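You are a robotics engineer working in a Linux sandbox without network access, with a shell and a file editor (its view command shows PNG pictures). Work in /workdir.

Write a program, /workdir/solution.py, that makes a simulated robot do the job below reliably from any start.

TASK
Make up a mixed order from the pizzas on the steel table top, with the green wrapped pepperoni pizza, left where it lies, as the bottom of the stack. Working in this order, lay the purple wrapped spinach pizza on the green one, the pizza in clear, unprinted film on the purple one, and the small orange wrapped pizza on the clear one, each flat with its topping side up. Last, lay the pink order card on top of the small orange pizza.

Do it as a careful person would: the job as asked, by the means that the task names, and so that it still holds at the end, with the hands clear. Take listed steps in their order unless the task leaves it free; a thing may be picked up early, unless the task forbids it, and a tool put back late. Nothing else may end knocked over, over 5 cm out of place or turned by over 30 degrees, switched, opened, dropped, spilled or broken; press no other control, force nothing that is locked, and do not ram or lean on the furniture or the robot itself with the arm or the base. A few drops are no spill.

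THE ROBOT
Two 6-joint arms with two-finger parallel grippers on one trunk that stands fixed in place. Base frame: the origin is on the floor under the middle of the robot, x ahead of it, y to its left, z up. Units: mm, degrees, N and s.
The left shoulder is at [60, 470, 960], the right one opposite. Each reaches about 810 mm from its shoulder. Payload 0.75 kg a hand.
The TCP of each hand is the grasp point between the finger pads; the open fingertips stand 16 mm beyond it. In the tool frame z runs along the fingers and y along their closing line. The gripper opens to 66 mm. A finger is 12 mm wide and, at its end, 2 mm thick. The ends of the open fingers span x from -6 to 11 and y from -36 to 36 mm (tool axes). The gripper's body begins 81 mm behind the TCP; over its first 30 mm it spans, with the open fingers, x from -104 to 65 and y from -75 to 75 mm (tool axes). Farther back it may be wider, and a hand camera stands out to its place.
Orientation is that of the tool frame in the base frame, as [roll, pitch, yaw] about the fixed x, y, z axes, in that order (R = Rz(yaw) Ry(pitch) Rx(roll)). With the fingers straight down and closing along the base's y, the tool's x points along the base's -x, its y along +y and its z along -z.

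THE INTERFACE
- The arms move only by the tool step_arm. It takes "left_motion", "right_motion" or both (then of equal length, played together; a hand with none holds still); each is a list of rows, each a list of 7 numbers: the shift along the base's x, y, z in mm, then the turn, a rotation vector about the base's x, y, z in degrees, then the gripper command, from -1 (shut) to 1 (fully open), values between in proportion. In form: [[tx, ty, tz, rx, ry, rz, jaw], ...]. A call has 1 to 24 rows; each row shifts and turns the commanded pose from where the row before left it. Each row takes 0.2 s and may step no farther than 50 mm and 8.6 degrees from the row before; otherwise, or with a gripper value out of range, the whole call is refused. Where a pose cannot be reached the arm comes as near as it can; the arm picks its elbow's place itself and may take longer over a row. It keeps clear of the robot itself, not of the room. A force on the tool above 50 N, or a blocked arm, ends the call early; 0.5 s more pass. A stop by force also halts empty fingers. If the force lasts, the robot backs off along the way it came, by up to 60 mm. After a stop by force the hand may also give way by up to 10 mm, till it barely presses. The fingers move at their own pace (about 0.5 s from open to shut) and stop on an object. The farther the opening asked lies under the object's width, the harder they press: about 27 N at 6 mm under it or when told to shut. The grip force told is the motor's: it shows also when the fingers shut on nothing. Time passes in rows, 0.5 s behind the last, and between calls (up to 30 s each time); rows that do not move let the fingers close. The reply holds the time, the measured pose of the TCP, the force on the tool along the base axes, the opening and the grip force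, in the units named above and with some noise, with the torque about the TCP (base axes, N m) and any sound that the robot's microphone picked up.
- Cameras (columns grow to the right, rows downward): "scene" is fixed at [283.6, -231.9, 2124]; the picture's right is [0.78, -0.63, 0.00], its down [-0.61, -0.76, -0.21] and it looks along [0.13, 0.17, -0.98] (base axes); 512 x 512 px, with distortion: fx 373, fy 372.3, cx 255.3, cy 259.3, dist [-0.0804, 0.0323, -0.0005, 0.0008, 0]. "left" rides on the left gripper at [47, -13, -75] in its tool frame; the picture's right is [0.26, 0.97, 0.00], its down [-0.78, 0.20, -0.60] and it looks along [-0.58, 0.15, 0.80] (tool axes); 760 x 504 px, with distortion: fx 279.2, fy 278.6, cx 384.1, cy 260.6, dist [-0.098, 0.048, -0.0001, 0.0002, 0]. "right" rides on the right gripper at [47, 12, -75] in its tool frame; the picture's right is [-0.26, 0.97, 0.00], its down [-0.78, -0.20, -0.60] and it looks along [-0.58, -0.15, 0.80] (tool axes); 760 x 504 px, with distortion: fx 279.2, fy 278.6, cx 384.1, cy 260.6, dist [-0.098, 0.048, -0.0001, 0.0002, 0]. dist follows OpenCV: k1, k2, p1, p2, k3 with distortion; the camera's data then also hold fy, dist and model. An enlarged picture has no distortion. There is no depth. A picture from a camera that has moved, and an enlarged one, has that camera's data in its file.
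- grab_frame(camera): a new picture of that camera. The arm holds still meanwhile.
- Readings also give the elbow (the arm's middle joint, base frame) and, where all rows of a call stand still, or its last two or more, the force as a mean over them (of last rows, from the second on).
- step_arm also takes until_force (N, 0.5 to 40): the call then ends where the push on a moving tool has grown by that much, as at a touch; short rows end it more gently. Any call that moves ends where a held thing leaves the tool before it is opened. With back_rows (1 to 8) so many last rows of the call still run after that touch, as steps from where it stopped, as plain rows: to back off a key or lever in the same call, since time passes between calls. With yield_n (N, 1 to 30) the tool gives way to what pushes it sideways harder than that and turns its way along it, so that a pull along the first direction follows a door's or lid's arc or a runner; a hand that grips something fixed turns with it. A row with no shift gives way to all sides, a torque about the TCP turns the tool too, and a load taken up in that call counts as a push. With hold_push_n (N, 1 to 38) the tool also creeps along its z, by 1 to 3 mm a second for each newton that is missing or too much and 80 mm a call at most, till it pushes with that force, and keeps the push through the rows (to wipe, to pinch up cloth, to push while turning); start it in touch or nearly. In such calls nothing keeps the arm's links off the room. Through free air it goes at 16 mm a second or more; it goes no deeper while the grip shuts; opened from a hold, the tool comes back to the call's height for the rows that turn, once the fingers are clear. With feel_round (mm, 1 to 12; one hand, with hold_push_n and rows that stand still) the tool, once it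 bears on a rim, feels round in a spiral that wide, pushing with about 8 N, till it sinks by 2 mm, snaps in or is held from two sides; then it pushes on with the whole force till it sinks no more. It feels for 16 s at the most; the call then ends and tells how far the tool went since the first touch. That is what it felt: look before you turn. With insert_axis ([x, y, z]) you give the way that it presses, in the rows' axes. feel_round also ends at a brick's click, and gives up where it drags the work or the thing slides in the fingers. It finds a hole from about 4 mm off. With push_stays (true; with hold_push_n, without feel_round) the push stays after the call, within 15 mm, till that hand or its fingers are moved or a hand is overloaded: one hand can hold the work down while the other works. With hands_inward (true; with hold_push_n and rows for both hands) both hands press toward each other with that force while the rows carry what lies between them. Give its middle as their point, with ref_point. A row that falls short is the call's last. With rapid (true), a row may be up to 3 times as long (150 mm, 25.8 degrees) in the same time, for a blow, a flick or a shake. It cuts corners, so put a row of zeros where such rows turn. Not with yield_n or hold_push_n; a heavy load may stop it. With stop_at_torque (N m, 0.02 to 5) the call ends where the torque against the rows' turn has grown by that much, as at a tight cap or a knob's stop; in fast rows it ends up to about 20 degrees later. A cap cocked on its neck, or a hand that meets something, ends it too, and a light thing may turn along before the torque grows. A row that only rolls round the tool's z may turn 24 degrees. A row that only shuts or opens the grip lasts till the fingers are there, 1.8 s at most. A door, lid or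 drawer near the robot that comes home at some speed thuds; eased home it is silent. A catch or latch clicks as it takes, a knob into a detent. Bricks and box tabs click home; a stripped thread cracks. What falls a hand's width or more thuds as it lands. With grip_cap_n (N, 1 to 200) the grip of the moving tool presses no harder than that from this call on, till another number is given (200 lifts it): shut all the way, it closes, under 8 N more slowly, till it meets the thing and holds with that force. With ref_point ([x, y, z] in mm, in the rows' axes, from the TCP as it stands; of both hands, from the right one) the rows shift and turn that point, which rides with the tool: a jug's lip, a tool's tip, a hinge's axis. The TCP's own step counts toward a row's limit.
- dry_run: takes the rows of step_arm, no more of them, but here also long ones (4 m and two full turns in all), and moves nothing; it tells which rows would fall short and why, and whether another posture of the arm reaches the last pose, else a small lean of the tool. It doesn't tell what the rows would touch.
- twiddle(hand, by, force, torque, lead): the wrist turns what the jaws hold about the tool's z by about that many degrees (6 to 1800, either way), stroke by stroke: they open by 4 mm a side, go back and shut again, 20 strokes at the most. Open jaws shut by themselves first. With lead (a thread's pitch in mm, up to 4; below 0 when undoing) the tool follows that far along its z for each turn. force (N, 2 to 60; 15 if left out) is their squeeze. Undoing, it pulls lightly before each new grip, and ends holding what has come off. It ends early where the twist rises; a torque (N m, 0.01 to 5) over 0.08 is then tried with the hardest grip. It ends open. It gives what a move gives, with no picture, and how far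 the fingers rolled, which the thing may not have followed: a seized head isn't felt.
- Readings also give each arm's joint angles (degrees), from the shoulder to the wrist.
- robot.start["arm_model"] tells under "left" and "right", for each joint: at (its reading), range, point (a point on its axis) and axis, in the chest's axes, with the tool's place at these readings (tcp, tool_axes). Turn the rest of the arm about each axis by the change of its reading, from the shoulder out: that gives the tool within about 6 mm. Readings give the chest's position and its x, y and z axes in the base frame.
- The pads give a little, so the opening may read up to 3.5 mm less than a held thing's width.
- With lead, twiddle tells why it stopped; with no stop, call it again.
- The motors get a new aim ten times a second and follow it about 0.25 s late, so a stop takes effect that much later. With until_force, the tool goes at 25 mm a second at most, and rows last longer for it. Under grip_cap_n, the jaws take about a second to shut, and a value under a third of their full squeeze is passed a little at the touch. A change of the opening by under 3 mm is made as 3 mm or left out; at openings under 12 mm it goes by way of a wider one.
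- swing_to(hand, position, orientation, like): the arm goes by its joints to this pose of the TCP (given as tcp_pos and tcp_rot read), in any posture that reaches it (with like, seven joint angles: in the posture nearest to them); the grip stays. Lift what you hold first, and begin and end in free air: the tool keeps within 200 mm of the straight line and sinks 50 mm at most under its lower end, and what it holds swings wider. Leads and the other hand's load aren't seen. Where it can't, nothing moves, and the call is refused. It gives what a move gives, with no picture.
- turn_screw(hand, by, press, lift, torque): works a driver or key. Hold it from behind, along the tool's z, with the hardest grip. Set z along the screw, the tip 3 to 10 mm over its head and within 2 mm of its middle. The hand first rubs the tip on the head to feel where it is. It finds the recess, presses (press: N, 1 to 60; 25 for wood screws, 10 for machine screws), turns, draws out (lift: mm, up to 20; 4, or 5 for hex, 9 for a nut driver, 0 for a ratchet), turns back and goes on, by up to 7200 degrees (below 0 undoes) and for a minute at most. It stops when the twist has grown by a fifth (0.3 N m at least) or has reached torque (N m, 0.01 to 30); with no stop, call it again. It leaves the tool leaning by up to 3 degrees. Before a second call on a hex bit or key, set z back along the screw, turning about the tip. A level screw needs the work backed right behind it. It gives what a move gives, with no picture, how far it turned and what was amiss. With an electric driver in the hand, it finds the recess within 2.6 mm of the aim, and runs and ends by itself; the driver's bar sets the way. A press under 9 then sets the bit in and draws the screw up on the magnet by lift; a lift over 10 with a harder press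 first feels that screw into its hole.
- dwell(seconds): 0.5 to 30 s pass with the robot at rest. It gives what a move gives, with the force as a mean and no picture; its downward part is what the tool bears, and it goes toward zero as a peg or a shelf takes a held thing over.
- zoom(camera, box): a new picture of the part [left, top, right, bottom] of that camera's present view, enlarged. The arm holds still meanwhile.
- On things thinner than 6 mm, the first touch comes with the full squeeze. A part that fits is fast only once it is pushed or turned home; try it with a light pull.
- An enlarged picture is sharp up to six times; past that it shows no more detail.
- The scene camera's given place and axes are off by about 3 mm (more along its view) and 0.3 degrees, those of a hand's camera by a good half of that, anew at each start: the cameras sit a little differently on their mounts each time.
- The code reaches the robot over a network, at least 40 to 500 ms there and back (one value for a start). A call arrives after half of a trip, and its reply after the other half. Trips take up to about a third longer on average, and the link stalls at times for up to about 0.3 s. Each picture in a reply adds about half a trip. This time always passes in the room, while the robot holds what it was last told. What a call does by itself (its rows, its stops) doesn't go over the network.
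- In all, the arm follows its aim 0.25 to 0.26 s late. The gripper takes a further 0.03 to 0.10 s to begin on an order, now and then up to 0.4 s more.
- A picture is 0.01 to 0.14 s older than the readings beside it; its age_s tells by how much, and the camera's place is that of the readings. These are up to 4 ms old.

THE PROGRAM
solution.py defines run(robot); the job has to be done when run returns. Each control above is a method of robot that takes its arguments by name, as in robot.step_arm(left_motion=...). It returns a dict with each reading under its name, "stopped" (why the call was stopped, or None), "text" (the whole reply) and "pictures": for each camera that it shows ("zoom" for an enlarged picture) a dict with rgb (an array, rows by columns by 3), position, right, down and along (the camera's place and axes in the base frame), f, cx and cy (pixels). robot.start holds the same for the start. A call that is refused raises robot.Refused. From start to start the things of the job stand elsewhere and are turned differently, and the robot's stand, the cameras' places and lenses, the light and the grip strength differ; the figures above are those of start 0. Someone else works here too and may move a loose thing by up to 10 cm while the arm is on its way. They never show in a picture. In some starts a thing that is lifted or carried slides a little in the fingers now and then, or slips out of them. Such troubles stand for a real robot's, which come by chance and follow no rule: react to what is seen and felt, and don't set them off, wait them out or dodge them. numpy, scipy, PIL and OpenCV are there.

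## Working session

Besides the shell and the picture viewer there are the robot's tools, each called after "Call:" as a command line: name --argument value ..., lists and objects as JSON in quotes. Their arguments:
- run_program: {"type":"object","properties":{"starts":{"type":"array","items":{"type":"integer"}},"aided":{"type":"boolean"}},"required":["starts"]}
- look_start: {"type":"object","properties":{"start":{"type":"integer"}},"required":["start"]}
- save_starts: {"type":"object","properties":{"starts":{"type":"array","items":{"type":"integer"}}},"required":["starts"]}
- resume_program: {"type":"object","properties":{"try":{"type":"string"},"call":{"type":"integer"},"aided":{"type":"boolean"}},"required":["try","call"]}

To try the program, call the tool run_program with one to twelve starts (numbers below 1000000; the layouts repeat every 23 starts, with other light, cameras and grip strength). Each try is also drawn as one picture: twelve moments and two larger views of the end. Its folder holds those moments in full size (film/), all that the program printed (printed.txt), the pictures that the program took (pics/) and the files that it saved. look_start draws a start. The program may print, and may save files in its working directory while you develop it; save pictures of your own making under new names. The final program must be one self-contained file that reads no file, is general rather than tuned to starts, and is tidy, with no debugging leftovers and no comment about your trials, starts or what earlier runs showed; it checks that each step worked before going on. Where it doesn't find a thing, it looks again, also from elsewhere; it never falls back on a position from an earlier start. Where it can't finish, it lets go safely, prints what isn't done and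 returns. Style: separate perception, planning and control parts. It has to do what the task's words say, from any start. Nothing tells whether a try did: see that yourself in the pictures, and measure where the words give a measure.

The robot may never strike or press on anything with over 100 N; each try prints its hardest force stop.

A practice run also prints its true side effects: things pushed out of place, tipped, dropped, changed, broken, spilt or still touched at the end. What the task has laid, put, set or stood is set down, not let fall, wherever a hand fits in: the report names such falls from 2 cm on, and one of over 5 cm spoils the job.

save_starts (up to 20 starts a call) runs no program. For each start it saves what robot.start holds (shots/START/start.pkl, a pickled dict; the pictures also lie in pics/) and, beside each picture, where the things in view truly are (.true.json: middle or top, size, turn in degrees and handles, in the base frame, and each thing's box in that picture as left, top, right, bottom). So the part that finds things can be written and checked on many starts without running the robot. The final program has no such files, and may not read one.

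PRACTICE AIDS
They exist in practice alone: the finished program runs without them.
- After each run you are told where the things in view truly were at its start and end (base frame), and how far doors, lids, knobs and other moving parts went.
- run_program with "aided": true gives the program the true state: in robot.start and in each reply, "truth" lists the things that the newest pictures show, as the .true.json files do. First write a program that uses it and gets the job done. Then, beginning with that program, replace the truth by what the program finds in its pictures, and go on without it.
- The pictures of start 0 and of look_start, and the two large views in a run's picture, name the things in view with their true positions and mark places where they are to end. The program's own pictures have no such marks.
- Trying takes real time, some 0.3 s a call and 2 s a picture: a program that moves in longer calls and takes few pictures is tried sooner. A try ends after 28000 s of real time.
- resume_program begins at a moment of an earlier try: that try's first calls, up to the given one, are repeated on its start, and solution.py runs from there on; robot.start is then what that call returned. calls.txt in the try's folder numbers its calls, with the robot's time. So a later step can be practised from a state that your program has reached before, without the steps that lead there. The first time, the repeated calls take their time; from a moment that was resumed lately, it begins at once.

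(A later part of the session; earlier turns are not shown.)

```bash
cd /workdir && cat src/d_calib.py src/e_plan.py
```

```text
# ------------------------------------------------------------------ calibration

WORKTOP_HEIGHT = 900.0      # of a usual work table; only the first guess for the calibration


@dataclass
class Sighting:
    """Points on a pizza's top as the scene camera and a hand's camera saw them at one time."""
    hand: str
    joints: np.ndarray
    overhead: Picture
    rays: np.ndarray
    close: Picture      # with its camera given in the tool's frame
    pixels: np.ndarray
    height: float       # of the points above the table


class Calibration:
    """The table's height, and how the cameras and the arms differ from what the robot reads.

    `values` holds the table's height, the scene camera's shift and turn, and for each hand the
    errors of its chain and its camera's turn.
    """
    SPREAD = np.r_[40, 3.5, 3.5, 7, [0.3] * 3,
                   np.tile([1.2, 1.2, 1.2, 3, 2, 3, 4, 4, 4, 0.4, 0.4, 1.5, 1.5, 1.5, 0.2, 0.2, 0.2], 2)]

    def __init__(self, nominal):
        self.nominal = nominal
        self.sightings = []
        self.camera_shifts = {hand: [] for hand in HANDS}
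        self._set(np.zeros(len(self.SPREAD)))

    def _set(self, values):
        of_hands = dict(zip(HANDS, values[7:].reshape(2, -1)))
        self.values, self.table_z = values, WORKTOP_HEIGHT + values[0]
        self.chains = {hand: self.nominal[hand].corrected(errors[:-3]) for hand, errors in of_hands.items()}
        self.mounts = {hand: np.r_[np.median(self.camera_shifts[hand] or [np.zeros(3)], axis=0), errors[-3:]]
                       for hand, errors in of_hands.items()}

    def scene(self, picture):
        """A picture of the scene camera, with that camera where it truly is."""
        return picture.moved(self.values[1:7])

    def hand_view(self, hand, joints, picture):
        """A picture with its camera in the tool's frame, put into the base frame by the joints' readings."""
        position, rot = self.chains[hand].forward(joints)
        picture = picture.moved(self.mounts[hand])
        return replace(picture, position=position + rot @ picture.position, axes=rot @ picture.axes)

    def _misses(self, seen):
        points = self.scene(seen.overhead).cast(seen.rays, self.table_z + seen.height)
        return (self.hand_view(seen.hand, seen.joints, seen.close).project(points) - seen.pixels).ravel()

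    def _fit(self, sightings):
        """Fit all values; returns the worst sighting's error in pixels."""
        def residuals(values):
            self._set(values)
            return np.concatenate([self._misses(seen) * np.sqrt(10 / len(seen.pixels)) for seen in sightings]
                                  + [values / self.SPREAD])

        self._set(least_squares(residuals, 0 * self.values, x_scale=self.SPREAD, max_nfev=15).x)
        return max(np.sqrt(np.mean(self._misses(seen) ** 2)) for seen in sightings)

    def add(self, sighting):
        """Take in a sighting; if they don't all agree then, leave out the one that fits least."""
        self.sightings.append(sighting)
        self.camera_shifts[sighting.hand].append(camera_shift(sighting.close, sighting.hand))
        if self._fit(self.sightings) > 2.5 and len(self.sightings) > 1:
            self.sightings = min(([seen for seen in self.sightings if seen is not odd]
                                  for odd in self.sightings), key=self._fit)
            self._fit(self.sightings)

    def count(self, hand):
        return sum(seen.hand == hand for seen in self.sightings)


# ------------------------------------------------------------------ planning

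GRIP_SHARE = 0.45           # how far the fingers should reach over a pizza's rim, of its radius
PINCH_DEPTH = 16.0          # how far they should reach over the card's edge
CARD_OPENING = 24.0         # lets the card tip down between the fingers
CARRY_PITCH = -3.0          # a carried pizza droops, so the fingers point up a little
EDGE_GAP = 3.0              # between the lower fingertip and the table or the stack
SAFE_HEIGHT = 200.0         # of the TCP over the table, for swings and long moves


@dataclass
class Pose:
    """A pose of the hand, given by the point between its fingertips."""
    tip: np.ndarray
    rot: np.ndarray

    @classmethod
    def of_tcp(cls, position, rot):
        return cls(position + rot[:, 2] * TIP, rot)

    @property
    def tcp(self):
        return self.tip - self.ahead * TIP

    @property
    def ahead(self):
        return self.rot[:, 2]

    def shifted(self, shift):
        return Pose(self.tip + shift, self.rot)

    def at_height(self, z):
        return Pose(at_height(self.tip, z), self.rot)


def hand_rot(hand, yaw, pitch=0.0, roll=0.0):
    """Fingers pointing toward `yaw` and down by `pitch`.

    At roll 0 one finger is above the other, with the camera on the inner side; at roll 90 they
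    are side by side, with the camera below.
    """
    flat = np.array([[0, 0, 1.0], [0, 1.0, 0], [-1.0, 0, 0]])
    return turn(UP * yaw) @ turn([0, pitch, 0]) @ turn([SIDE[hand] * (roll - 90), 0, 0]) @ flat


def hand_outline(opening):
    """Points on the outside of the fingers and the gripper's body, from between the fingertips."""
    fingers = [(x, side * (opening / 2 + thick), -back)
               for back, thick, wide in ((0, 3, 5), (20, 11, 9), (40, 20, 13), (65, 38, 18), (97, 42, 25))
               for x in (-wide, wide) for side in (-1, 1)]
    body = [(x, side * y, -back) for back in (97, 130) for side in (-1, 1)
            for x, y in ((-104, 30), (-70, 30), (-35, 75), (35, 75), (65, 35))]
    return np.array(fingers + body, float)


@dataclass
class World:
    """What has been seen of the table and of the pizzas that lie on it."""
    table: Table
    pizzas: dict

    def clearance(self, pose, opening, handled=None):
        """The least gap between a hand and the table or any pizza but the handled kind."""
        points = pose.tip + hand_outline(opening) @ pose.rot.T
        gaps = [np.maximum(-self.table.depth(points), points[:, 2] - self.table.z)]
        for pizza in self.pizzas.values():
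            if pizza.kind is not handled:
                beside = np.linalg.norm((points - pizza.top)[:, :2], axis=1) - pizza.radius
                gaps.append(np.maximum(beside, points[:, 2] - pizza.top[2]))
        return float(np.min(gaps))


class Reach:
    """Which ways one arm can go; poses are true ones, joint angles are as they are read."""

    def __init__(self, hand, calibration):
        self.hand, self.calibration = hand, calibration

    @property
    def chain(self):
        return self.calibration.chains[self.hand]

    def pose(self, joints):
        return Pose.of_tcp(*self.chain.forward(joints))

    def bearing(self, point):
        return yaw_of(point - self.chain.shoulder)

    def allows(self, joints):
        """Inside the joints' ranges, with neither the elbow nor the wrist stretched straight."""
        inside = np.all((joints > self.chain.limits[:, 0] + 3) & (joints < self.chain.limits[:, 1] - 3))
        return inside and joints[2] > 28 and abs(joints[4]) > 12

    @staticmethod
    def untwisted(joints):
        return abs(joints[3]) < 110

    def postures(self, pose):
        """Joint angles for a pose, with the forearm not twisted over."""
        near = [-SIDE[self.hand] * self.bearing(pose.tcp - 200 * pose.ahead), 10, 120, 0, -50, 90]
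        joints = self.chain.inverse(pose.tcp, pose.rot, near)
        if joints is None:
            return []
        both = (np.array([joints, joints * [1, 1, 1, 1, -1, 1] + [0, 0, 0, 180, 0, 180]]) + 180) % 360 - 180
        return [posture for posture in both[np.argsort(np.abs(both[:, 3]))]
                if self.allows(posture) and self.untwisted(posture)]

    def path(self, joints, poses, step=25.0):
        """Joint angles, row by row, for straight moves through poses; None if the arm can't."""
        rows = []
        for goal in poses:
            start = self.pose(joints)
            shift, twist = goal.tip - start.tip, turn_between(start.rot, goal.rot)
            count = int(np.ceil(max(np.linalg.norm(shift), 5 * np.linalg.norm(twist), 0.1) / step))
            for share in np.arange(1, count + 1) / count:
                pose = Pose(start.tip + shift * share, turn(twist * share) @ start.rot)
                last, joints = joints, self.chain.inverse(pose.tcp, pose.rot, joints)
                if joints is None or not self.allows(joints) or np.abs(joints - last).max() > 25:
                    return None
                rows.append(joints)
        return rows

    def route(self, joints, poses, world):
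        """A way to the first pose from which the others can be gone through; None if there is none.

        It is given as the poses to pass, the posture to swing to then (or None), and more poses.
        """
        def leads_on(rows):
            return rows and self.untwisted(rows[-1]) and self.path(rows[-1], poses)

        here, goal, safe = self.pose(joints), poses[0], world.table.z + SAFE_HEIGHT
        rise, above = here.at_height(max(safe, here.tip[2])), goal.at_height(max(safe, goal.tip[2]))
        margin = min([40] + [world.clearance(end, FULL_OPENING) - 2 for end in (here, goal)])
        direct = self.path(joints, [goal])
        if leads_on(direct) and all(world.clearance(self.pose(row), FULL_OPENING) > margin for row in direct):
            return [goal], None, []
        if leads_on(self.path(joints, [rise, above, goal])):
            return [rise, above, goal], None, []
        for posture in self.postures(above):
            if leads_on(self.path(posture, [goal])):
                return self.way_up(joints, safe), posture, [goal]
        return None

    def way_up(self, joints, height):
        """The pose straight above the hand that is nearest to a height, as a list; empty if there is none."""
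        here = self.pose(joints)
        ways = ([here.at_height(z)] for z in np.arange(height, here.tip[2], -15))
        return next((way for way in ways if self.path(joints, way)), [])


@dataclass
class Move:
    """Poses for one hand; it goes to the first through free air."""
    hand: str
    poses: list
    depth: float = 0.0      # of a grip


@dataclass
class Hold:
    """A pizza in the fingers, as it lay when the hand was at `pose`."""
    pizza: Pizza
    pose: Pose
    width: float

    @property
    def depth(self):
        return self.pizza.radius - level_distance(self.pizza.top, self.pose.tip)

    def pizza_at(self, pose):
        lever = turn(UP * (yaw_of(pose.ahead) - yaw_of(self.pose.ahead))) @ (self.pizza.top - self.pose.tip)
        return replace(self.pizza, top=pose.tip + at_height(lever, self.pizza.thickness / 2 - 1))


def rest_move(reach, table):
    tip = at_height(reach.chain.shoulder + [300, SIDE[reach.hand] * 60, 0], table.z + SAFE_HEIGHT)
    return Move(reach.hand, [Pose(tip, hand_rot(reach.hand, reach.bearing(tip)))])


def view_moves(reach, point, side, pitch, roll):
    """Ways to look at a point with the hand's camera, the nearest to the wished one first."""
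    hand, outward = reach.hand, SIDE[reach.hand]
    for distance in (250, 215):
        for more_pitch in (0, -12, 12):
            for more_side in (0, 10, -10, 20, -20):
                yaw = reach.bearing(point) + outward * (side + more_side)
                slope = np.radians(38 + max(pitch + more_pitch, 0) / 3)
                sight = heading(yaw + outward * 15 * np.cos(np.radians(roll))) * np.cos(slope) - UP * np.sin(slope)
                yield Move(hand, [Pose.of_tcp(point - sight * distance,
                                              hand_rot(hand, yaw, pitch + more_pitch, roll))])


def card_extent(card, direction):
    """How far the card reaches from its middle in a direction."""
    sides = (card.corners[[1, 3]] - card.corners[0]) / 2
    return float(1 / np.max(np.abs(sides @ direction) / np.sum(sides ** 2, axis=1)))


def grip_moves(hand, world, middle, extent, depth, gap, handled=None):
    """Ways to slip the fingers over what overhangs the table: a stand-off and the grip itself.

    `extent` gives the thing's reach from its middle in a direction; the fingertips stay `gap`
    short of the table.
    """
    table = world.table
    for skew in (0, 8, -8, 16, -16, 25, -25, 35, -35):
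        yaw = yaw_of(table.inward) - SIDE[hand] * skew
        ahead = heading(yaw)
        rim = middle - ahead * extent(ahead)
        room = (-table.depth(rim) - gap - 5 * abs(ahead @ table.along)) / (ahead @ table.inward)
        grip = Pose(rim + ahead * min(room, depth), hand_rot(hand, yaw))
        for stand_off in (40, 25, 12):
            ready = Pose(rim - ahead * stand_off, grip.rot)
            if room > 3 and all(world.clearance(pose, FULL_OPENING, handled) > 2 for pose in (ready, grip)):
                yield Move(hand, [ready, grip], min(room, depth))


def lay_moves(hand, world, start, pizza, base):
    """Ways to carry a held pizza low over the table and onto `base`, those nearest its middle first.

    The pizza ends as far in as it can while the lower finger has room to open.
    """
    table, lever = world.table, at_height(pizza.middle - start.tip, 0)
    lift = base.top[2] + pizza.thickness / 2 + 28
    options = []
    for skew in np.arange(-40, 41, 5.0):
        yaw = yaw_of(table.inward) + skew
        rot, held = hand_rot(hand, yaw, -0.5), turn(UP * (yaw - yaw_of(start.ahead))) @ lever
        down = Pose(base.top - held / np.linalg.norm(held) * base.radius + UP * (pizza.thickness / 2 + 1), rot)
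        while world.clearance(down, FULL_OPENING, pizza.kind) < EDGE_GAP + 2:
            blocked = World(table, {}).clearance(down, FULL_OPENING) < EDGE_GAP + 2
            down = down.shifted(-table.inward if blocked else -heading(yaw))
        off_middle = level_distance(down.tip + held, base.top)
        if off_middle < base.radius - 15 and table.depth((down.tip + held + base.top) / 2) > 12:
            options.append((off_middle + 0.3 * abs(skew + SIDE[hand] * 20), down))
    for _, down in sorted(options, key=lambda option: option[0]):
        gap = level_distance(pizza.top, base.top) - pizza.radius - base.radius - 45
        beside = start.shifted(table.along * np.sign((base.top - pizza.top) @ table.along) * max(gap, 0))
        above = Pose(at_height(down.tip, lift), hand_rot(hand, yaw_of(down.ahead), CARRY_PITCH))
        yield Move(hand, [beside, beside.at_height(lift), above, down])


def push_moves(reaches, world, pizza, target):
    """Ways to push a pizza's middle to `target` with shut fingers: before, after, and drawn back."""
    way = heading(yaw_of(target - pizza.top))
    begin = pizza.middle - way * (pizza.radius + 18)
    end = at_height(target, begin[2]) - way * pizza.radius
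    for reach in reaches:
        for pitch, roll in ((10, 0), (0, 0), (20, 0), (50, 90), (35, 90), (70, 90)):
            for skew in (0, 12, -12, 25, -25, 45, -45):
                rot = hand_rot(reach.hand, yaw_of(way) + skew, pitch, roll)
                poses = [Pose(begin, rot), Pose(end, rot), Pose(begin, rot)]
                if all(world.clearance(pose, 0, pizza.kind) > 2 for pose in poses):
                    yield Move(reach.hand, poses)


def drag_moves(reaches, world, spots, shift, handled=None):
    """Ways to press the fingertips on one of the spots and draw it along: above, on, moved, off."""
    for pitch in (75, 60, 48, 38):
        for reach in reaches:
            for spot in spots:
                rot = hand_rot(reach.hand, reach.bearing(spot), pitch, 90)
                on = Pose(spot + UP * 6 * np.cos(np.radians(pitch)), rot)
                poses = [on.shifted(UP * 25), on, on.shifted(shift), on.shifted(shift + UP * 30)]
                if all(world.clearance(pose, 14, handled) > 0 for pose in poses):
                    yield Move(reach.hand, poses)


def way_to_edge(world, middle, radius, depth, handled=None):
    """The shift that brings a thing's middle to `depth` inside the edge, clear of the pizzas."""
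    table = world.table
    others = [pizza for pizza in world.pizzas.values() if pizza.kind is not handled]

    def cost(shift):
        overlap = sum(max(0, radius + other.radius + 10 * share - level_distance(middle + shift * share, other.top))
                      for other in others for share in np.linspace(0.2, 1, 5))
        return 10 * overlap + np.linalg.norm(shift)

    return min((table.inward * (depth - table.depth(middle)) + table.along * aside
                for aside in range(-250, 251, 5)), key=cost)


def card_moves(reach, world, start, card, base):
    """Ways to carry the held card over `base` and dip its far edge onto it.

    The last three poses are for the opened hand: the lower finger lets the near edge down,
    draws out from under it, and rises.
    """
    held = (card.corners - start.tip) @ start.rot * [1, 0, 1]
    high = base.top[2] + 90
    for short in (0, 20, 40, 60):
        for skew in (25, 35, 16, 45):
            yaw = reach.bearing(base.top) + SIDE[reach.hand] * skew
            level, dipped, steep = (hand_rot(reach.hand, yaw, pitch) for pitch in (0, 27, 42))
            flat_tip = base.top - heading(yaw) * short - level @ held.mean(axis=0)
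            far = held[np.argmax(held[:, 2])]
            dip = Pose(flat_tip + (level - dipped) @ far + UP * 3, dipped)
            opened = steep[:, 1] * np.sign(steep[2, 1]) * (CARD_OPENING / 2 + 3)
            down = Pose(flat_tip + opened + UP * 3, steep)
            out = down.shifted(-heading(yaw) * (18 - held[:, 2].min()))
            raised = Pose(at_height(start.tip, high),
                          hand_rot(reach.hand, reach.bearing(start.tip) + SIDE[reach.hand] * skew / 2))
            yield Move(reach.hand, [start.shifted(UP * 80), raised, dip.at_height(high), dip, down, out, out.shifted(UP * 40)])
```

```bash
cd /workdir && cat src/f_ctrl.py
```

```text
# ------------------------------------------------------------------ control

class Arm:
    """Moves one hand through true poses.

    The joints stop short of their command by friction and sag under weight, so the command leads
    them by that much.  How much it is, is learned from the moves through free air.
    """
    # Per joint, in degrees: friction, friction and sag per m of the arm's own leverage, sag per N m of load.
    LAG = np.array([[0.15, 0, 0, 0], [0.53, 1.0, 1.8, 0.15], [0.43, 0, 1.4, 0.15],
                    [0.18, 0, 3.5, 0.5], [0.24, 0, 3.8, 0.5], [0.13, 0, 0, 0]])
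    LAG_SPREAD = np.array([[0.05, 0, 0, 0], [0.1, 0.2, 0.3, 0.06], [0.08, 0.1, 0.5, 0.08],
                           [0.06, 0, 2, 0.3], [0.06, 0, 2, 0.3], [0.04, 0, 0, 0]])

    def __init__(self, robot, hand, calibration):
        self.robot, self.hand = robot, hand
        self.chain, self.reach = calibration.nominal[hand], Reach(hand, calibration)
        self.reading = robot.start
        self.opening = FULL_OPENING
        self.load = (0.0, 0.0)      # downward force on the hand, and how far beyond the TCP it acts
        self.command = self.chain.forward(self.joints)
        self.command_known = False
        self.aim = self.pose        # where the last move was to end
        self.senses = np.zeros(6)   # which way each joint moved last
        self.lag = self.LAG.copy()
        self.lag_doubt = np.array([np.diag(spread ** 2) for spread in self.LAG_SPREAD])

    @property
    def joints(self):
        return np.array(self.reading[f"{self.hand}_joint angles"])[Chain.MOVING]

    @property
    def pose(self):
        return self.reach.pose(self.joints)

    @property
    def width(self):
        return self.reading[f"{self.hand}_width"]

    def _lag_terms(self, joints):
        force, beyond = self.load
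        own, load = self.chain.leverage(joints, beyond)
        return np.stack([-self.senses, -self.senses * np.abs(own), own, force * load], axis=1)

    def _learn(self, aim, moved):
        terms, misses = self._lag_terms(aim), self.joints - aim
        LOG.append(dict(cam='lag', hand=self.hand, terms=terms, misses=misses, moved=moved, lag=self.lag.copy()))  #DEV
        for joint in np.flatnonzero(moved & (np.abs(misses) < 1)):
            doubt = self.lag_doubt[joint] @ terms[joint]
            gain = doubt / (terms[joint] @ doubt + 0.1 ** 2)
            self.lag[joint] += gain * misses[joint]
            self.lag_doubt[joint] -= np.outer(gain, doubt)

    def _play(self, commands):
        """Send the arm through commanded poses, a row to each, or more where a row can't step so far."""
        rows, reached, (position, rot) = [], [], self.command
        for next_position, next_rot in commands:
            shift, twist = next_position - position, turn_between(rot, next_rot)
            count = 1 + int(max(np.linalg.norm(shift) / 45, np.linalg.norm(twist) / 8))
            for _ in range(count):
                position, rot = position + shift / count, turn(twist / count) @ rot
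                rows.append([*(np.r_[shift, twist] / count).tolist(), 2 * self.opening / FULL_OPENING - 1])
                reached.append((position, rot))
        for first in range(0, len(rows), 24):
            self.reading = self.robot.step_arm(**{f"{self.hand}_motion": rows[first:first + 24]})
            self.command = reached[first:first + 24][-1]
            stop = self.reading["stopped"] or next((key for key in self.reading if "out of reach" in key), None)
            if stop:
                lead = np.sum(self.lag * self._lag_terms(self.joints), axis=1)
                self.command, self.command_known = self.chain.forward(self.joints - lead), False
                raise Trouble(f"the {self.hand} arm stopped: {stop}")

    def move(self, poses, step=25.0, free=True):
        """Go straight through poses, by `step` mm a row; `free` says that nothing is touched."""
        path = self.reach.path(self.joints, poses, step)
        if path is None:
            raise Trouble(f"the {self.hand} arm can't go that way")
        last, runs, commands = self.joints, np.zeros(6), []
        for aim in path:
            moving = np.abs(aim - last) > 0.06
            senses = np.where(moving, np.sign(aim - last), self.senses)
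            runs = runs * (senses == self.senses) + np.abs(aim - last) * moving
            last, self.senses = np.where(moving, aim, last), senses
            commands.append(self.chain.forward(aim - np.sum(self.lag * self._lag_terms(aim), axis=1)))
        self.aim = poses[-1]
        self._play(commands)
        miss = np.linalg.norm(self.pose.tip - poses[-1].tip)
        dev_move(self, poses[-1], free)  #DEV
        if free and self.command_known:
            if miss > 15:
                raise Trouble(f"the {self.hand} hand is held {miss:.0f} mm off its aim")
            self._learn(last, runs > 0.4)

    def swing(self, aim):
        """Go by the joints to a posture; afterwards the commanded pose is known for sure."""
        position, rot = self.chain.forward(aim)
        self.senses, self.command_known = np.sign(aim - self.joints), False
        self.reading = self.robot.swing_to(
            hand=self.hand, position=position.tolist(), like=np.insert(aim, 2, 0).tolist(),
            orientation=Rotation.from_matrix(rot).as_euler("xyz", degrees=True).tolist())
        dev_move(self, self.reach.pose(aim), 'swing')  #DEV
        if self.reading["stopped"]:
            self.command = self.chain.forward(self.joints)
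            raise Trouble(f"the {self.hand} arm stopped: {self.reading['stopped']}")
        self.command, self.command_known = (position, rot), True

    def travel(self, route):
        before, posture, after = route
        if before:
            self.move(before)
        if posture is not None:
            self.swing(posture)
            self.move(after)

    def grip(self, *openings):
        """Take the fingers through openings, one after the other."""
        for opening in openings:
            if opening != self.opening:
                self.opening = opening
                self._play([self.command])

    def picture(self):
        """A new picture of the hand's camera, with that camera given in the tool's frame."""
        picture = Picture.of(self.robot.grab_frame(camera=self.hand)["pictures"][self.hand])
        rot = Rotation.from_euler("xyz", self.reading[f"{self.hand}_tcp_rot"], degrees=True).as_matrix()
        return replace(picture, position=(picture.position - self.reading[f"{self.hand}_tcp_pos"]) @ rot,
                       axes=rot.T @ picture.axes)


class SceneCamera:
    """Takes pictures from above; their camera is given as it is read, not as it is calibrated."""

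    def __init__(self, robot):
        self.robot = robot
        self.frame = Picture.of(robot.start["pictures"]["scene"])

    def whole(self):
        return Picture.of(self.robot.grab_frame(camera="scene")["pictures"]["scene"])

    def zoom(self, centre, reach):
        pixels = self.frame.project(centre + SPOKES * reach)
        size = np.array(self.frame.rgb.shape[1::-1])
        side = min(int(np.ptp(pixels, axis=0).max()), size.min())
        corner = np.clip((pixels.min(axis=0) + pixels.max(axis=0) - side) / 2, 0, size - side).astype(int)
        box = np.r_[corner, corner + side].tolist()
        return Picture.of(self.robot.zoom(camera="scene", box=box)["pictures"]["zoom"])
```

```bash
cd /workdir && cat src/g_job.py; cat devhooks.py
```

```text
# ------------------------------------------------------------------ the job

PIZZA_WEIGHT = 4.2          # N
CENTRED = 10.0              # a pizza this near the middle of the one below needs no more pushing
# For the calibration: the pizza's place in the row, counted from the hand's side, then the
# hand's yaw outward from the arm's line, its pitch and its roll.
CALIBRATION_VIEWS = ((0, 0, 5, 0), (0, 25, 25, -30), (0, 20, 0, 50), (1, 35, 30, 40), (1, 15, 0, 0), (2, 30, 5, 0))


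class Job:
    def __init__(self, robot):
        self.robot = robot
        self.calibration = Calibration({hand: Chain(robot.start, hand) for hand in HANDS})
        self.arms = {hand: Arm(robot, hand, self.calibration) for hand in HANDS}
        self.camera = SceneCamera(robot)
        self.world = World(Table(np.array([500, 0, WORKTOP_HEIGHT]), heading(0)), {})
        self.card = None
        self.busy = None        # the arm that is away from its rest
        self.way_back = []      # poses that lead a held thing back to where it was taken

    # -------- looking

    def zoom(self, centre, reach):
        return self.calibration.scene(self.camera.zoom(centre, reach))

    def overview(self):
        return self.calibration.scene(self.camera.whole())

    def glance(self, pizza, reach=45):
        """The pizza, if it is within `reach` of where it is expected."""
        picture = self.zoom(pizza.top, pizza.radius + reach + 10)
        return dev_seen(  #DEV
            find_pizza(picture, pizza.kind, pizza.top, reach, pizza.radius))  #DEV
        return find_pizza(picture, pizza.kind, pizza.top, reach, pizza.radius)

    def search(self, picture, kind, floor):
        """A pizza anywhere over the table, taken to lie at the height `floor`."""
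        known = self.world.pizzas.get(kind)
        top = floor + kind.thickness * (known.radius if known else np.mean(kind.radii))
        return find_pizza(picture, kind, np.array([700, 0, top]), (300, 800), known and known.radius)

    def find_row(self):
        """Find the four pizzas and the table's edge."""
        z, picture, pizzas, zooms = self.calibration.table_z, self.overview(), {}, []
        for kind in STACK_ORDER:
            pizza = self.search(picture, kind, z)
            if pizza:
                zooms.append(self.zoom(pizza.top, pizza.radius + 60))
                pizza = find_pizza(zooms[-1], kind, at_height(pizza.top, z + pizza.thickness), 30, pizza.radius)
            if pizza is None:
                raise Trouble(f"the {kind.name} isn't to be seen")
            pizzas[kind] = pizza
            dev_seen(pizza)  #DEV
        table = find_table(picture, list(pizzas.values()), z)
        if table is None:
            raise Trouble("the table's edge isn't to be seen")
        self.world = World(trace_table(zooms, table, list(pizzas.values())), pizzas)

    def look_at(self, hand, point, side=15, pitch=10, roll=0):
        """Point a hand's camera at a point; returns the arm, or None if it can't get there."""
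        move = self.approach(view_moves(self.arms[hand].reach, point, side, pitch, roll), FULL_OPENING)
        return move and self.arms[hand]

    def calibrate(self, hand):
        """Look at the pizzas from several postures, and fit the calibration to what is seen."""
        for place, side, pitch, roll in CALIBRATION_VIEWS:
            pizza = sorted(self.world.pizzas.values(), key=lambda pizza: -SIDE[hand] * pizza.top[1])[place]
            arm = self.look_at(hand, pizza.top, side, pitch, roll)
            if arm is None:
                continue
            top = at_height(pizza.top, self.calibration.table_z + pizza.thickness)
            raw, close = self.camera.zoom(top, pizza.radius + 30), arm.picture()
            overhead = self.calibration.scene(raw)
            pizza = find_pizza(overhead, pizza.kind, top, 110, pizza.radius)
            matched = pizza and match_top(overhead, self.calibration.hand_view(hand, arm.joints, close),
                                          pizza.top, pizza.radius)
            print('view', hand, place, pizza and pizza.kind.name, matched and len(matched[0]))  #DEV
            if matched:
                self.world.pizzas[pizza.kind] = pizza
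                rays = (matched[0] - overhead.position) @ overhead.axes
                self.calibration.add(Sighting(hand, arm.joints, raw, rays, close, matched[1], pizza.thickness))
        if self.calibration.count(hand) < 3:
            raise Trouble(f"the {hand} camera's pictures don't match those from above")

    def survey(self):
        for arm in self.arms.values():
            if not arm.command_known:
                arm.swing(arm.reach.postures(rest_move(arm.reach, self.world.table).poses[0])[0])
        self.find_row()
        for hand in reversed(HANDS):
            if self.calibration.count(hand) < 3:
                self.calibrate(hand)
        self.rest()
        self.find_row()
        dev_calib(self)  #DEV
        return True

    def locate(self, kind, base):
        """Find a pizza, on the table or on `base`, and note where it is."""
        known = self.world.pizzas[kind]
        pizza = self.glance(known)
        if pizza is None:
            self.rest()
            picture = self.overview()
            pizza = self.search(picture, kind, self.world.table.z) or self.search(picture, kind, base.top[2])
            pizza = pizza and self.glance(replace(pizza, radius=known.radius))
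        if pizza is None:
            raise Trouble(f"the {kind.name} isn't to be seen")
        floor = base.top[2] if level_distance(pizza.top, base.top) < base.radius else self.world.table.z
        top = self.calibration.scene(self.camera.frame).slide(pizza.top, floor + known.thickness)
        self.world.pizzas[kind] = replace(known, top=top)
        return self.world.pizzas[kind]

    def follow(self, kind):
        """Note where the stack's top pizza is now; a covered one stays as it was last seen."""
        known = self.world.pizzas[kind]
        seen = self.glance(known, 110)
        if seen:
            self.world.pizzas[kind] = replace(known, top=seen.top)
        return self.world.pizzas[kind]

    def glance_card(self, near):
        return dev_seen(  #DEV
            find_card(self.zoom(near, 130), near, 50))  #DEV
        return find_card(self.zoom(near, 130), near, 50)

    def locate_card(self, base):
        """Find the card, on the table or on `base`, and note where it is."""
        card = self.card and self.glance_card(self.card.middle)
        if card is None:
            self.rest()
            card = find_card(self.overview(), np.array([700, 0, self.world.table.z]), (300, 800), 0.6)
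            card = card and self.glance_card(card.middle)
        if card is None:
            raise Trouble("the card isn't to be seen")
        floor = base.top[2] if level_distance(card.middle, base.top) < base.radius else self.world.table.z
        self.card = Card(self.calibration.scene(self.camera.frame).slide(card.corners, floor + CARD_THICKNESS))
        return self.card

    # -------- moving

    def approach(self, moves, opening):
        """Take a hand to the beginning of the first move that can be made, and return that move."""
        for move in moves:
            arm = self.arms[move.hand]
            route = arm.reach.route(arm.joints, move.poses, self.world)
            if route:
                if self.busy is not arm:
                    self.rest()
                self.busy = arm
                arm.grip(opening)
                arm.travel(route)
                return move
        return None

    def rest(self):
        if self.busy:
            self.approach([rest_move(self.busy.reach, self.world.table)], FULL_OPENING)
            self.busy = None

    def reaches(self, point):
        """Both arms' reaches, the one nearer to the point first."""
        return sorted((arm.reach for arm in self.arms.values()),
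                      key=lambda reach: level_distance(point, reach.chain.shoulder))

    def let_go(self):
        """After trouble: put back what is still held, and take the hand clear."""
        arm, way_back, self.way_back = self.busy, self.way_back, []
        if arm is None:
            return
        if way_back and arm.width > 6:
            arm.move(way_back, 12, free=False)
        arm.load = (0.0, 0.0)
        arm.grip(FULL_OPENING)
        for back in (75, 60, 40, 20, 0):
            out = arm.pose.shifted(-arm.pose.ahead * back)
            way = [out, out.at_height(self.world.table.z + SAFE_HEIGHT)]
            if arm.reach.path(arm.joints, way):
                arm.move(way, 15, free=False)
                break
        arm.swing(arm.reach.postures(rest_move(arm.reach, self.world.table).poses[0])[0])
        self.busy = None

    def drag(self, spots, shift, force, handled=None):
        """Press the fingertips on a thing and slide it."""
        move = self.approach(drag_moves(self.reaches(spots[0]), self.world, spots, shift, handled), 14)
        if move is None:
            raise Trouble("no arm reaches it")
        arm, (_, on, moved, off) = self.busy, move.poses
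        arm.move([on], 5, free=False)
        arm.load = (-force, TIP)
        arm.move([on, on, moved], 6, free=False)
        arm.load = (0.0, 0.0)
        arm.move([arm.pose, arm.pose.at_height(off.tip[2])], 8, free=False)

    def pull(self, arm, distance, depth):
        """Draw a thing that is gripped `depth` deep farther over the edge, and leave it there."""
        arm.move([arm.aim.shifted(-self.world.table.inward * distance)], 4, free=False)
        arm.grip(arm.width + 4, arm.width + 10, arm.width + 16, FULL_OPENING)
        arm.move([arm.aim.shifted(-arm.aim.ahead * (depth + 12))], 12)

    # -------- the pizzas

    def stack_pizza(self, kind):
        """Do the next thing toward having a pizza on the stack; True once it is seen there."""
        base = self.follow(STACK_ORDER[STACK_ORDER.index(kind) - 1])
        pizza = self.locate(kind, base)
        off_middle = level_distance(pizza.top, base.top)
        print('== pizza', kind.name, 'off %.0f overhang %.0f' % (off_middle, pizza.radius - self.world.table.depth(pizza.top)))  #DEV
        if off_middle < CENTRED:
            return True
        if off_middle < base.radius:
            self.centre(pizza, base)
        elif self.take_pizza(pizza):
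            self.lay_pizza(pizza, base)
        return False

    def centre(self, pizza, base):
        reaches = sorted(self.reaches(pizza.top), key=lambda reach: self.arms[reach.hand] is not self.busy)
        move = self.approach(push_moves(reaches, self.world, pizza, base.top), 0)
        if move is None:
            raise Trouble("no arm can push it to the middle")
        self.busy.move(move.poses[1:2], 5, free=False)
        self.world.pizzas[pizza.kind] = replace(pizza, top=at_height(base.top, pizza.top[2]))
        self.busy.move(move.poses[2:], 12)

    def take_pizza(self, pizza):
        """Clamp a pizza's rim; False if it had moved, or first had to come farther over the edge."""
        table, wanted = self.world.table, GRIP_SHARE * pizza.radius
        move = self.approach((move for reach in self.reaches(pizza.top)
                              for move in grip_moves(reach.hand, self.world, pizza.middle + UP * 5,
                                                     lambda _: pizza.radius, wanted, EDGE_GAP, pizza.kind)
                              if move.depth > 14), FULL_OPENING)
        if move is None:
            shift = way_to_edge(self.world, pizza.top, pizza.radius, pizza.radius - wanted - EDGE_GAP, pizza.kind)
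            self.drag([pizza.top + heading(yaw_of(shift)) * (pizza.radius - wanted - 25)], shift, 12, pizza.kind)
            return False
        arm, (ready, grip) = self.busy, move.poses
        seen = self.glance(pizza)
        if seen is None or level_distance(seen.top, pizza.top) > 5:
            return False
        arm.move([grip], 8, free=False)
        arm.grip(pizza.thickness + 8, pizza.thickness + 2, 0)
        dev_truth(self, 'gripped depth %.0f width %.1f of %.1f force %.1f' % (move.depth, arm.width, pizza.thickness, arm.reading[arm.hand + '_grip_force']))  #DEV
        if abs(arm.width - pizza.thickness) > 7:
            raise Trouble(f"the fingers closed to {arm.width:.0f} mm, not on the {pizza.kind.name}")
        if move.depth > wanted - 6:
            return True
        self.pull(arm, wanted - move.depth + 1, move.depth)
        return False

    def check_hold(self, arm, hold):
        """The hold on a pizza as it is seen now, if it is still a good one."""
        pose, name = arm.pose, hold.pizza.kind.name
        seen = self.glance(hold.pizza_at(pose), 70)
        print('held: width %.1f -> %.1f' % (hold.width, arm.width), seen and (seen.top - hold.pizza_at(pose).top) @ pose.rot)  #DEV
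        if seen is None or arm.width < 6:
            raise Trouble(f"the {name} isn't in the hand")
        hold = Hold(replace(hold.pizza, top=seen.top), pose, hold.width)
        if arm.width > hold.width + 3 or hold.depth < 20:
            raise Trouble(f"the {name} has slid in the fingers")
        return hold

    def plan_lay(self, arm, hold, base):
        for move in lay_moves(arm.hand, self.world, arm.aim, hold.pizza_at(arm.aim), base):
            if arm.reach.path(arm.joints, move.poses):
                return move.poses
        raise Trouble("the stack is out of the arm's reach")

    def lay_pizza(self, pizza, base):
        arm = self.busy
        hold = Hold(pizza, arm.pose, arm.width)
        self.way_back = [Pose(arm.aim.tip + UP * 15, hand_rot(arm.hand, yaw_of(arm.aim.ahead), CARRY_PITCH)), arm.aim]
        arm.load = (PIZZA_WEIGHT, pizza.radius - hold.depth + TIP)
        arm.move(self.way_back[:1], 5, free=False)
        hold = self.check_hold(arm, hold)
        arm.move(self.plan_lay(arm, hold, base)[:1], 20)
        base = self.follow(base.kind)
        beside, raised, above, _ = self.plan_lay(arm, hold, base)
        self.way_back[:0] = [raised, beside]
        arm.move([beside, raised, above], 15)
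        hold = self.check_hold(arm, hold)
        above, down = self.plan_lay(arm, hold, base)[2:]
        arm.move([above, down], 4, free=False)
        dev_truth(self, 'down')  #DEV
        self.way_back, arm.load = [], (0.0, 0.0)
        arm.grip(pizza.thickness + 10, FULL_OPENING)
        self.world.pizzas[pizza.kind] = hold.pizza_at(down)
        arm.move([down.shifted(-down.ahead * (hold.depth + 18))], 10, free=False)

    # -------- the card

    def place_card(self):
        """Do the next thing toward having the card on the stack; True once it is seen there."""
        base = self.follow(ORANGE)
        card = self.locate_card(base)
        print('== card off %.0f overhang %.1f' % (level_distance(card.middle, base.top), -self.world.table.depth(card.corners).min()))  #DEV
        if level_distance(card.middle, base.top) < 0.6 * base.radius:
            return True
        if self.take_card(card):
            self.lay_card(card, base)
        return False

    def take_card(self, card):
        """Pinch the card's edge; False if it had moved, or first had to come farther over the edge."""
        table = self.world.table
        move = self.approach((move for reach in self.reaches(card.middle)
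                              for move in grip_moves(reach.hand, self.world, card.middle + UP * 2,
                                                     lambda way: card_extent(card, way), PINCH_DEPTH, 1.0)
                              if move.depth > 5), FULL_OPENING)
        if move is None:
            depth = card_extent(card, table.inward) - PINCH_DEPTH - EDGE_GAP - 1
            self.drag([card.middle + table.inward * 8], way_to_edge(self.world, card.middle, 75, depth), 5)
            return False
        seen = self.glance_card(card.middle)
        if seen is None or level_distance(seen.middle, card.middle) > 4:
            return False
        self.busy.move(move.poses[1:], 6, free=False)
        self.busy.grip(0)
        dev_truth(self, 'pinched depth %.0f width %.1f' % (move.depth, self.busy.width))  #DEV
        if move.depth > PINCH_DEPTH - 3:
            return True
        self.pull(self.busy, PINCH_DEPTH - move.depth + 3, move.depth)
        return False

    def lay_card(self, card, base):
        arm = self.busy
        shift = heading(yaw_of(base.top - card.middle)) * 40 + self.world.table.inward * 15 + UP * 15
        arm.move([arm.aim.shifted(UP * 8), arm.aim.shifted(shift)], 6, free=False)
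        seen = self.glance_card(card.middle + shift)
        if seen is None or level_distance(seen.middle, card.middle) < 12:
            raise Trouble("the card didn't come along with the hand")
        move = next((move for move in card_moves(arm.reach, self.world, arm.pose, seen, base)
                     if arm.reach.path(arm.joints, move.poses)), None)
        if move is None:
            raise Trouble("the stack's top is out of the arm's reach")
        *carry, dip, down, out, up = move.poses
        arm.move(carry, 18)
        arm.move([dip], 5, free=False)
        dev_truth(self, 'dip', arm.hand)  #DEV
        arm.grip(CARD_OPENING)
        dev_truth(self, 'opened')  #DEV
        arm.move([down], 4, free=False)
        dev_truth(self, 'down', arm.hand)  #DEV
        arm.move([out, up], 6, free=False)
        self.card = None

    # -------- the whole

    def work_at(self, step):
        """Repeat a step until it sees its work done; after trouble, clear up and begin it anew."""
        troubles = 0
        for _ in range(14):
            try:
                if step():
                    return
            except (Trouble, self.robot.Refused) as trouble:
                print(f"Trouble: {trouble}")
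                dev_truth(self, 'trouble', 'scene')  #DEV
                self.let_go()
                troubles += 1
                if troubles > 3:
                    raise
        raise Trouble("too many attempts")


def run(robot):
    dev_start(robot)  #DEV
    job = Job(robot)
    steps = [("find the pizzas and the table", job.survey)]
    for base, kind in zip(STACK_ORDER, STACK_ORDER[1:]):
        steps.append((f"lay the {kind.name} on the {base.name}", lambda kind=kind: job.stack_pizza(kind)))
    steps.append(("lay the order card on the orange pizza", job.place_card))
    try:
        while steps:
            job.work_at(steps[0][1])
            print(f"Done: {steps.pop(0)[0]}.")
        job.rest()
    except (Trouble, robot.Refused) as trouble:
        print(f"Stopped, as {trouble}. Not done: {'; '.join(name for name, _ in steps)}.")
    finally:  #DEV
        dev_end(job)  #DEV


import pickle, builtins
np.set_printoptions(precision=1, suppress=True, linewidth=200)
DBG, LOG, DEV = [], [], {}
def print(*a):
    with open('dev.txt', 'a') as f: builtins.print(*a, file=f)
    if str(a[0]).startswith(('Trouble', 'Stopped', '!')): builtins.print(*a)
def dev_start(robot):
    DEV['robot'] = robot; DEV['aided'] = 'truth' in robot.start
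    pickle.dump(robot.start, open('start.pkl', 'wb'))
def dev_true():
    return DEV['robot'].dry_run(left_motion=[[0, 0, 0, 0, 0, 0, 1]]).get('truth', []) if DEV['aided'] else []
def dev_move(arm, goal, free):
    p = arm.pose; r = arm.reading
    ex = {k: v for k, v in r.items() if k not in DEV['robot'].start and 'allow' not in k}
    print('  %.0f %s %s' % (r['time_s'], arm.hand[0], str(free)[0]), goal.tip.round(), 'err', p.tip - goal.tip, 'q', arm.joints.round().astype(int), 'w', arm.width, ex or '')
    if 'heard' in ex: print('! heard', ex['heard'], r['time_s'])
def dev_seen(x):
    if x is None: print('seen nothing', DBG[-3:]); return x
    T = dev_true(); name = 'card' if isinstance(x, Card) else x.kind.name
    T = [t for t in T if t['name'].split()[0] == {'card': 'order', 'clea': 'clear-wrapped', 'oran': 'small'}.get(name[:4], 'wrapped')]
    t = min(T, key=lambda t: np.linalg.norm(x.middle - t['centre']), default=None)
    print('seen', name, x.middle, '' if name == 'card' else 'R %.1f' % x.radius, DBG[-1][1:3], t and ('err', (x.middle - t['centre']).round(1).tolist(), t['size'][0] / 2, 'tilt', t['tilt']))
    return x
def dev_truth(job, tag, cam=None):
    if cam: job.robot.grab_frame(camera=cam)
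    tip = job.busy.pose.tip if job.busy else np.zeros(3)
    print(tag, tip, [(t['name'][:5], t['centre'], t.get('yaw'), t.get('tilt')) for t in dev_true() if tag == 'trouble' or level_distance(t['centre'], tip) < 170])
    if tag == 'trouble' and job.busy: print(job.busy.reading['text'][-400:])
def dev_calib(job):
    c = job.calibration
    print('calib', c.values[:7], c.values[7:24], c.values[24:], {h: (np.median(v, 0), np.std(v, 0)) for h, v in c.camera_shifts.items()}, [round(float(np.std(c._misses(s))), 2) for s in c.sightings])
    print('table', job.world.table.point, yaw_of(job.world.table.inward))
def dev_end(job):
    job.robot.zoom(camera='scene', box=[0, 0, 512, 512]) if GREEN not in job.world.pizzas else job.zoom(job.world.pizzas[GREEN].top, 260)
    pickle.dump(LOG, open('log.pkl', 'wb'))
    pickle.dump(dict(shifts=job.calibration.camera_shifts, values=job.calibration.values, sight=[{k: (dict(vars(v), rgb=None) if isinstance(v, Picture) else v) for k, v in vars(s).items()} for s in job.calibration.sightings]), open('calib.pkl', 'wb'))
```

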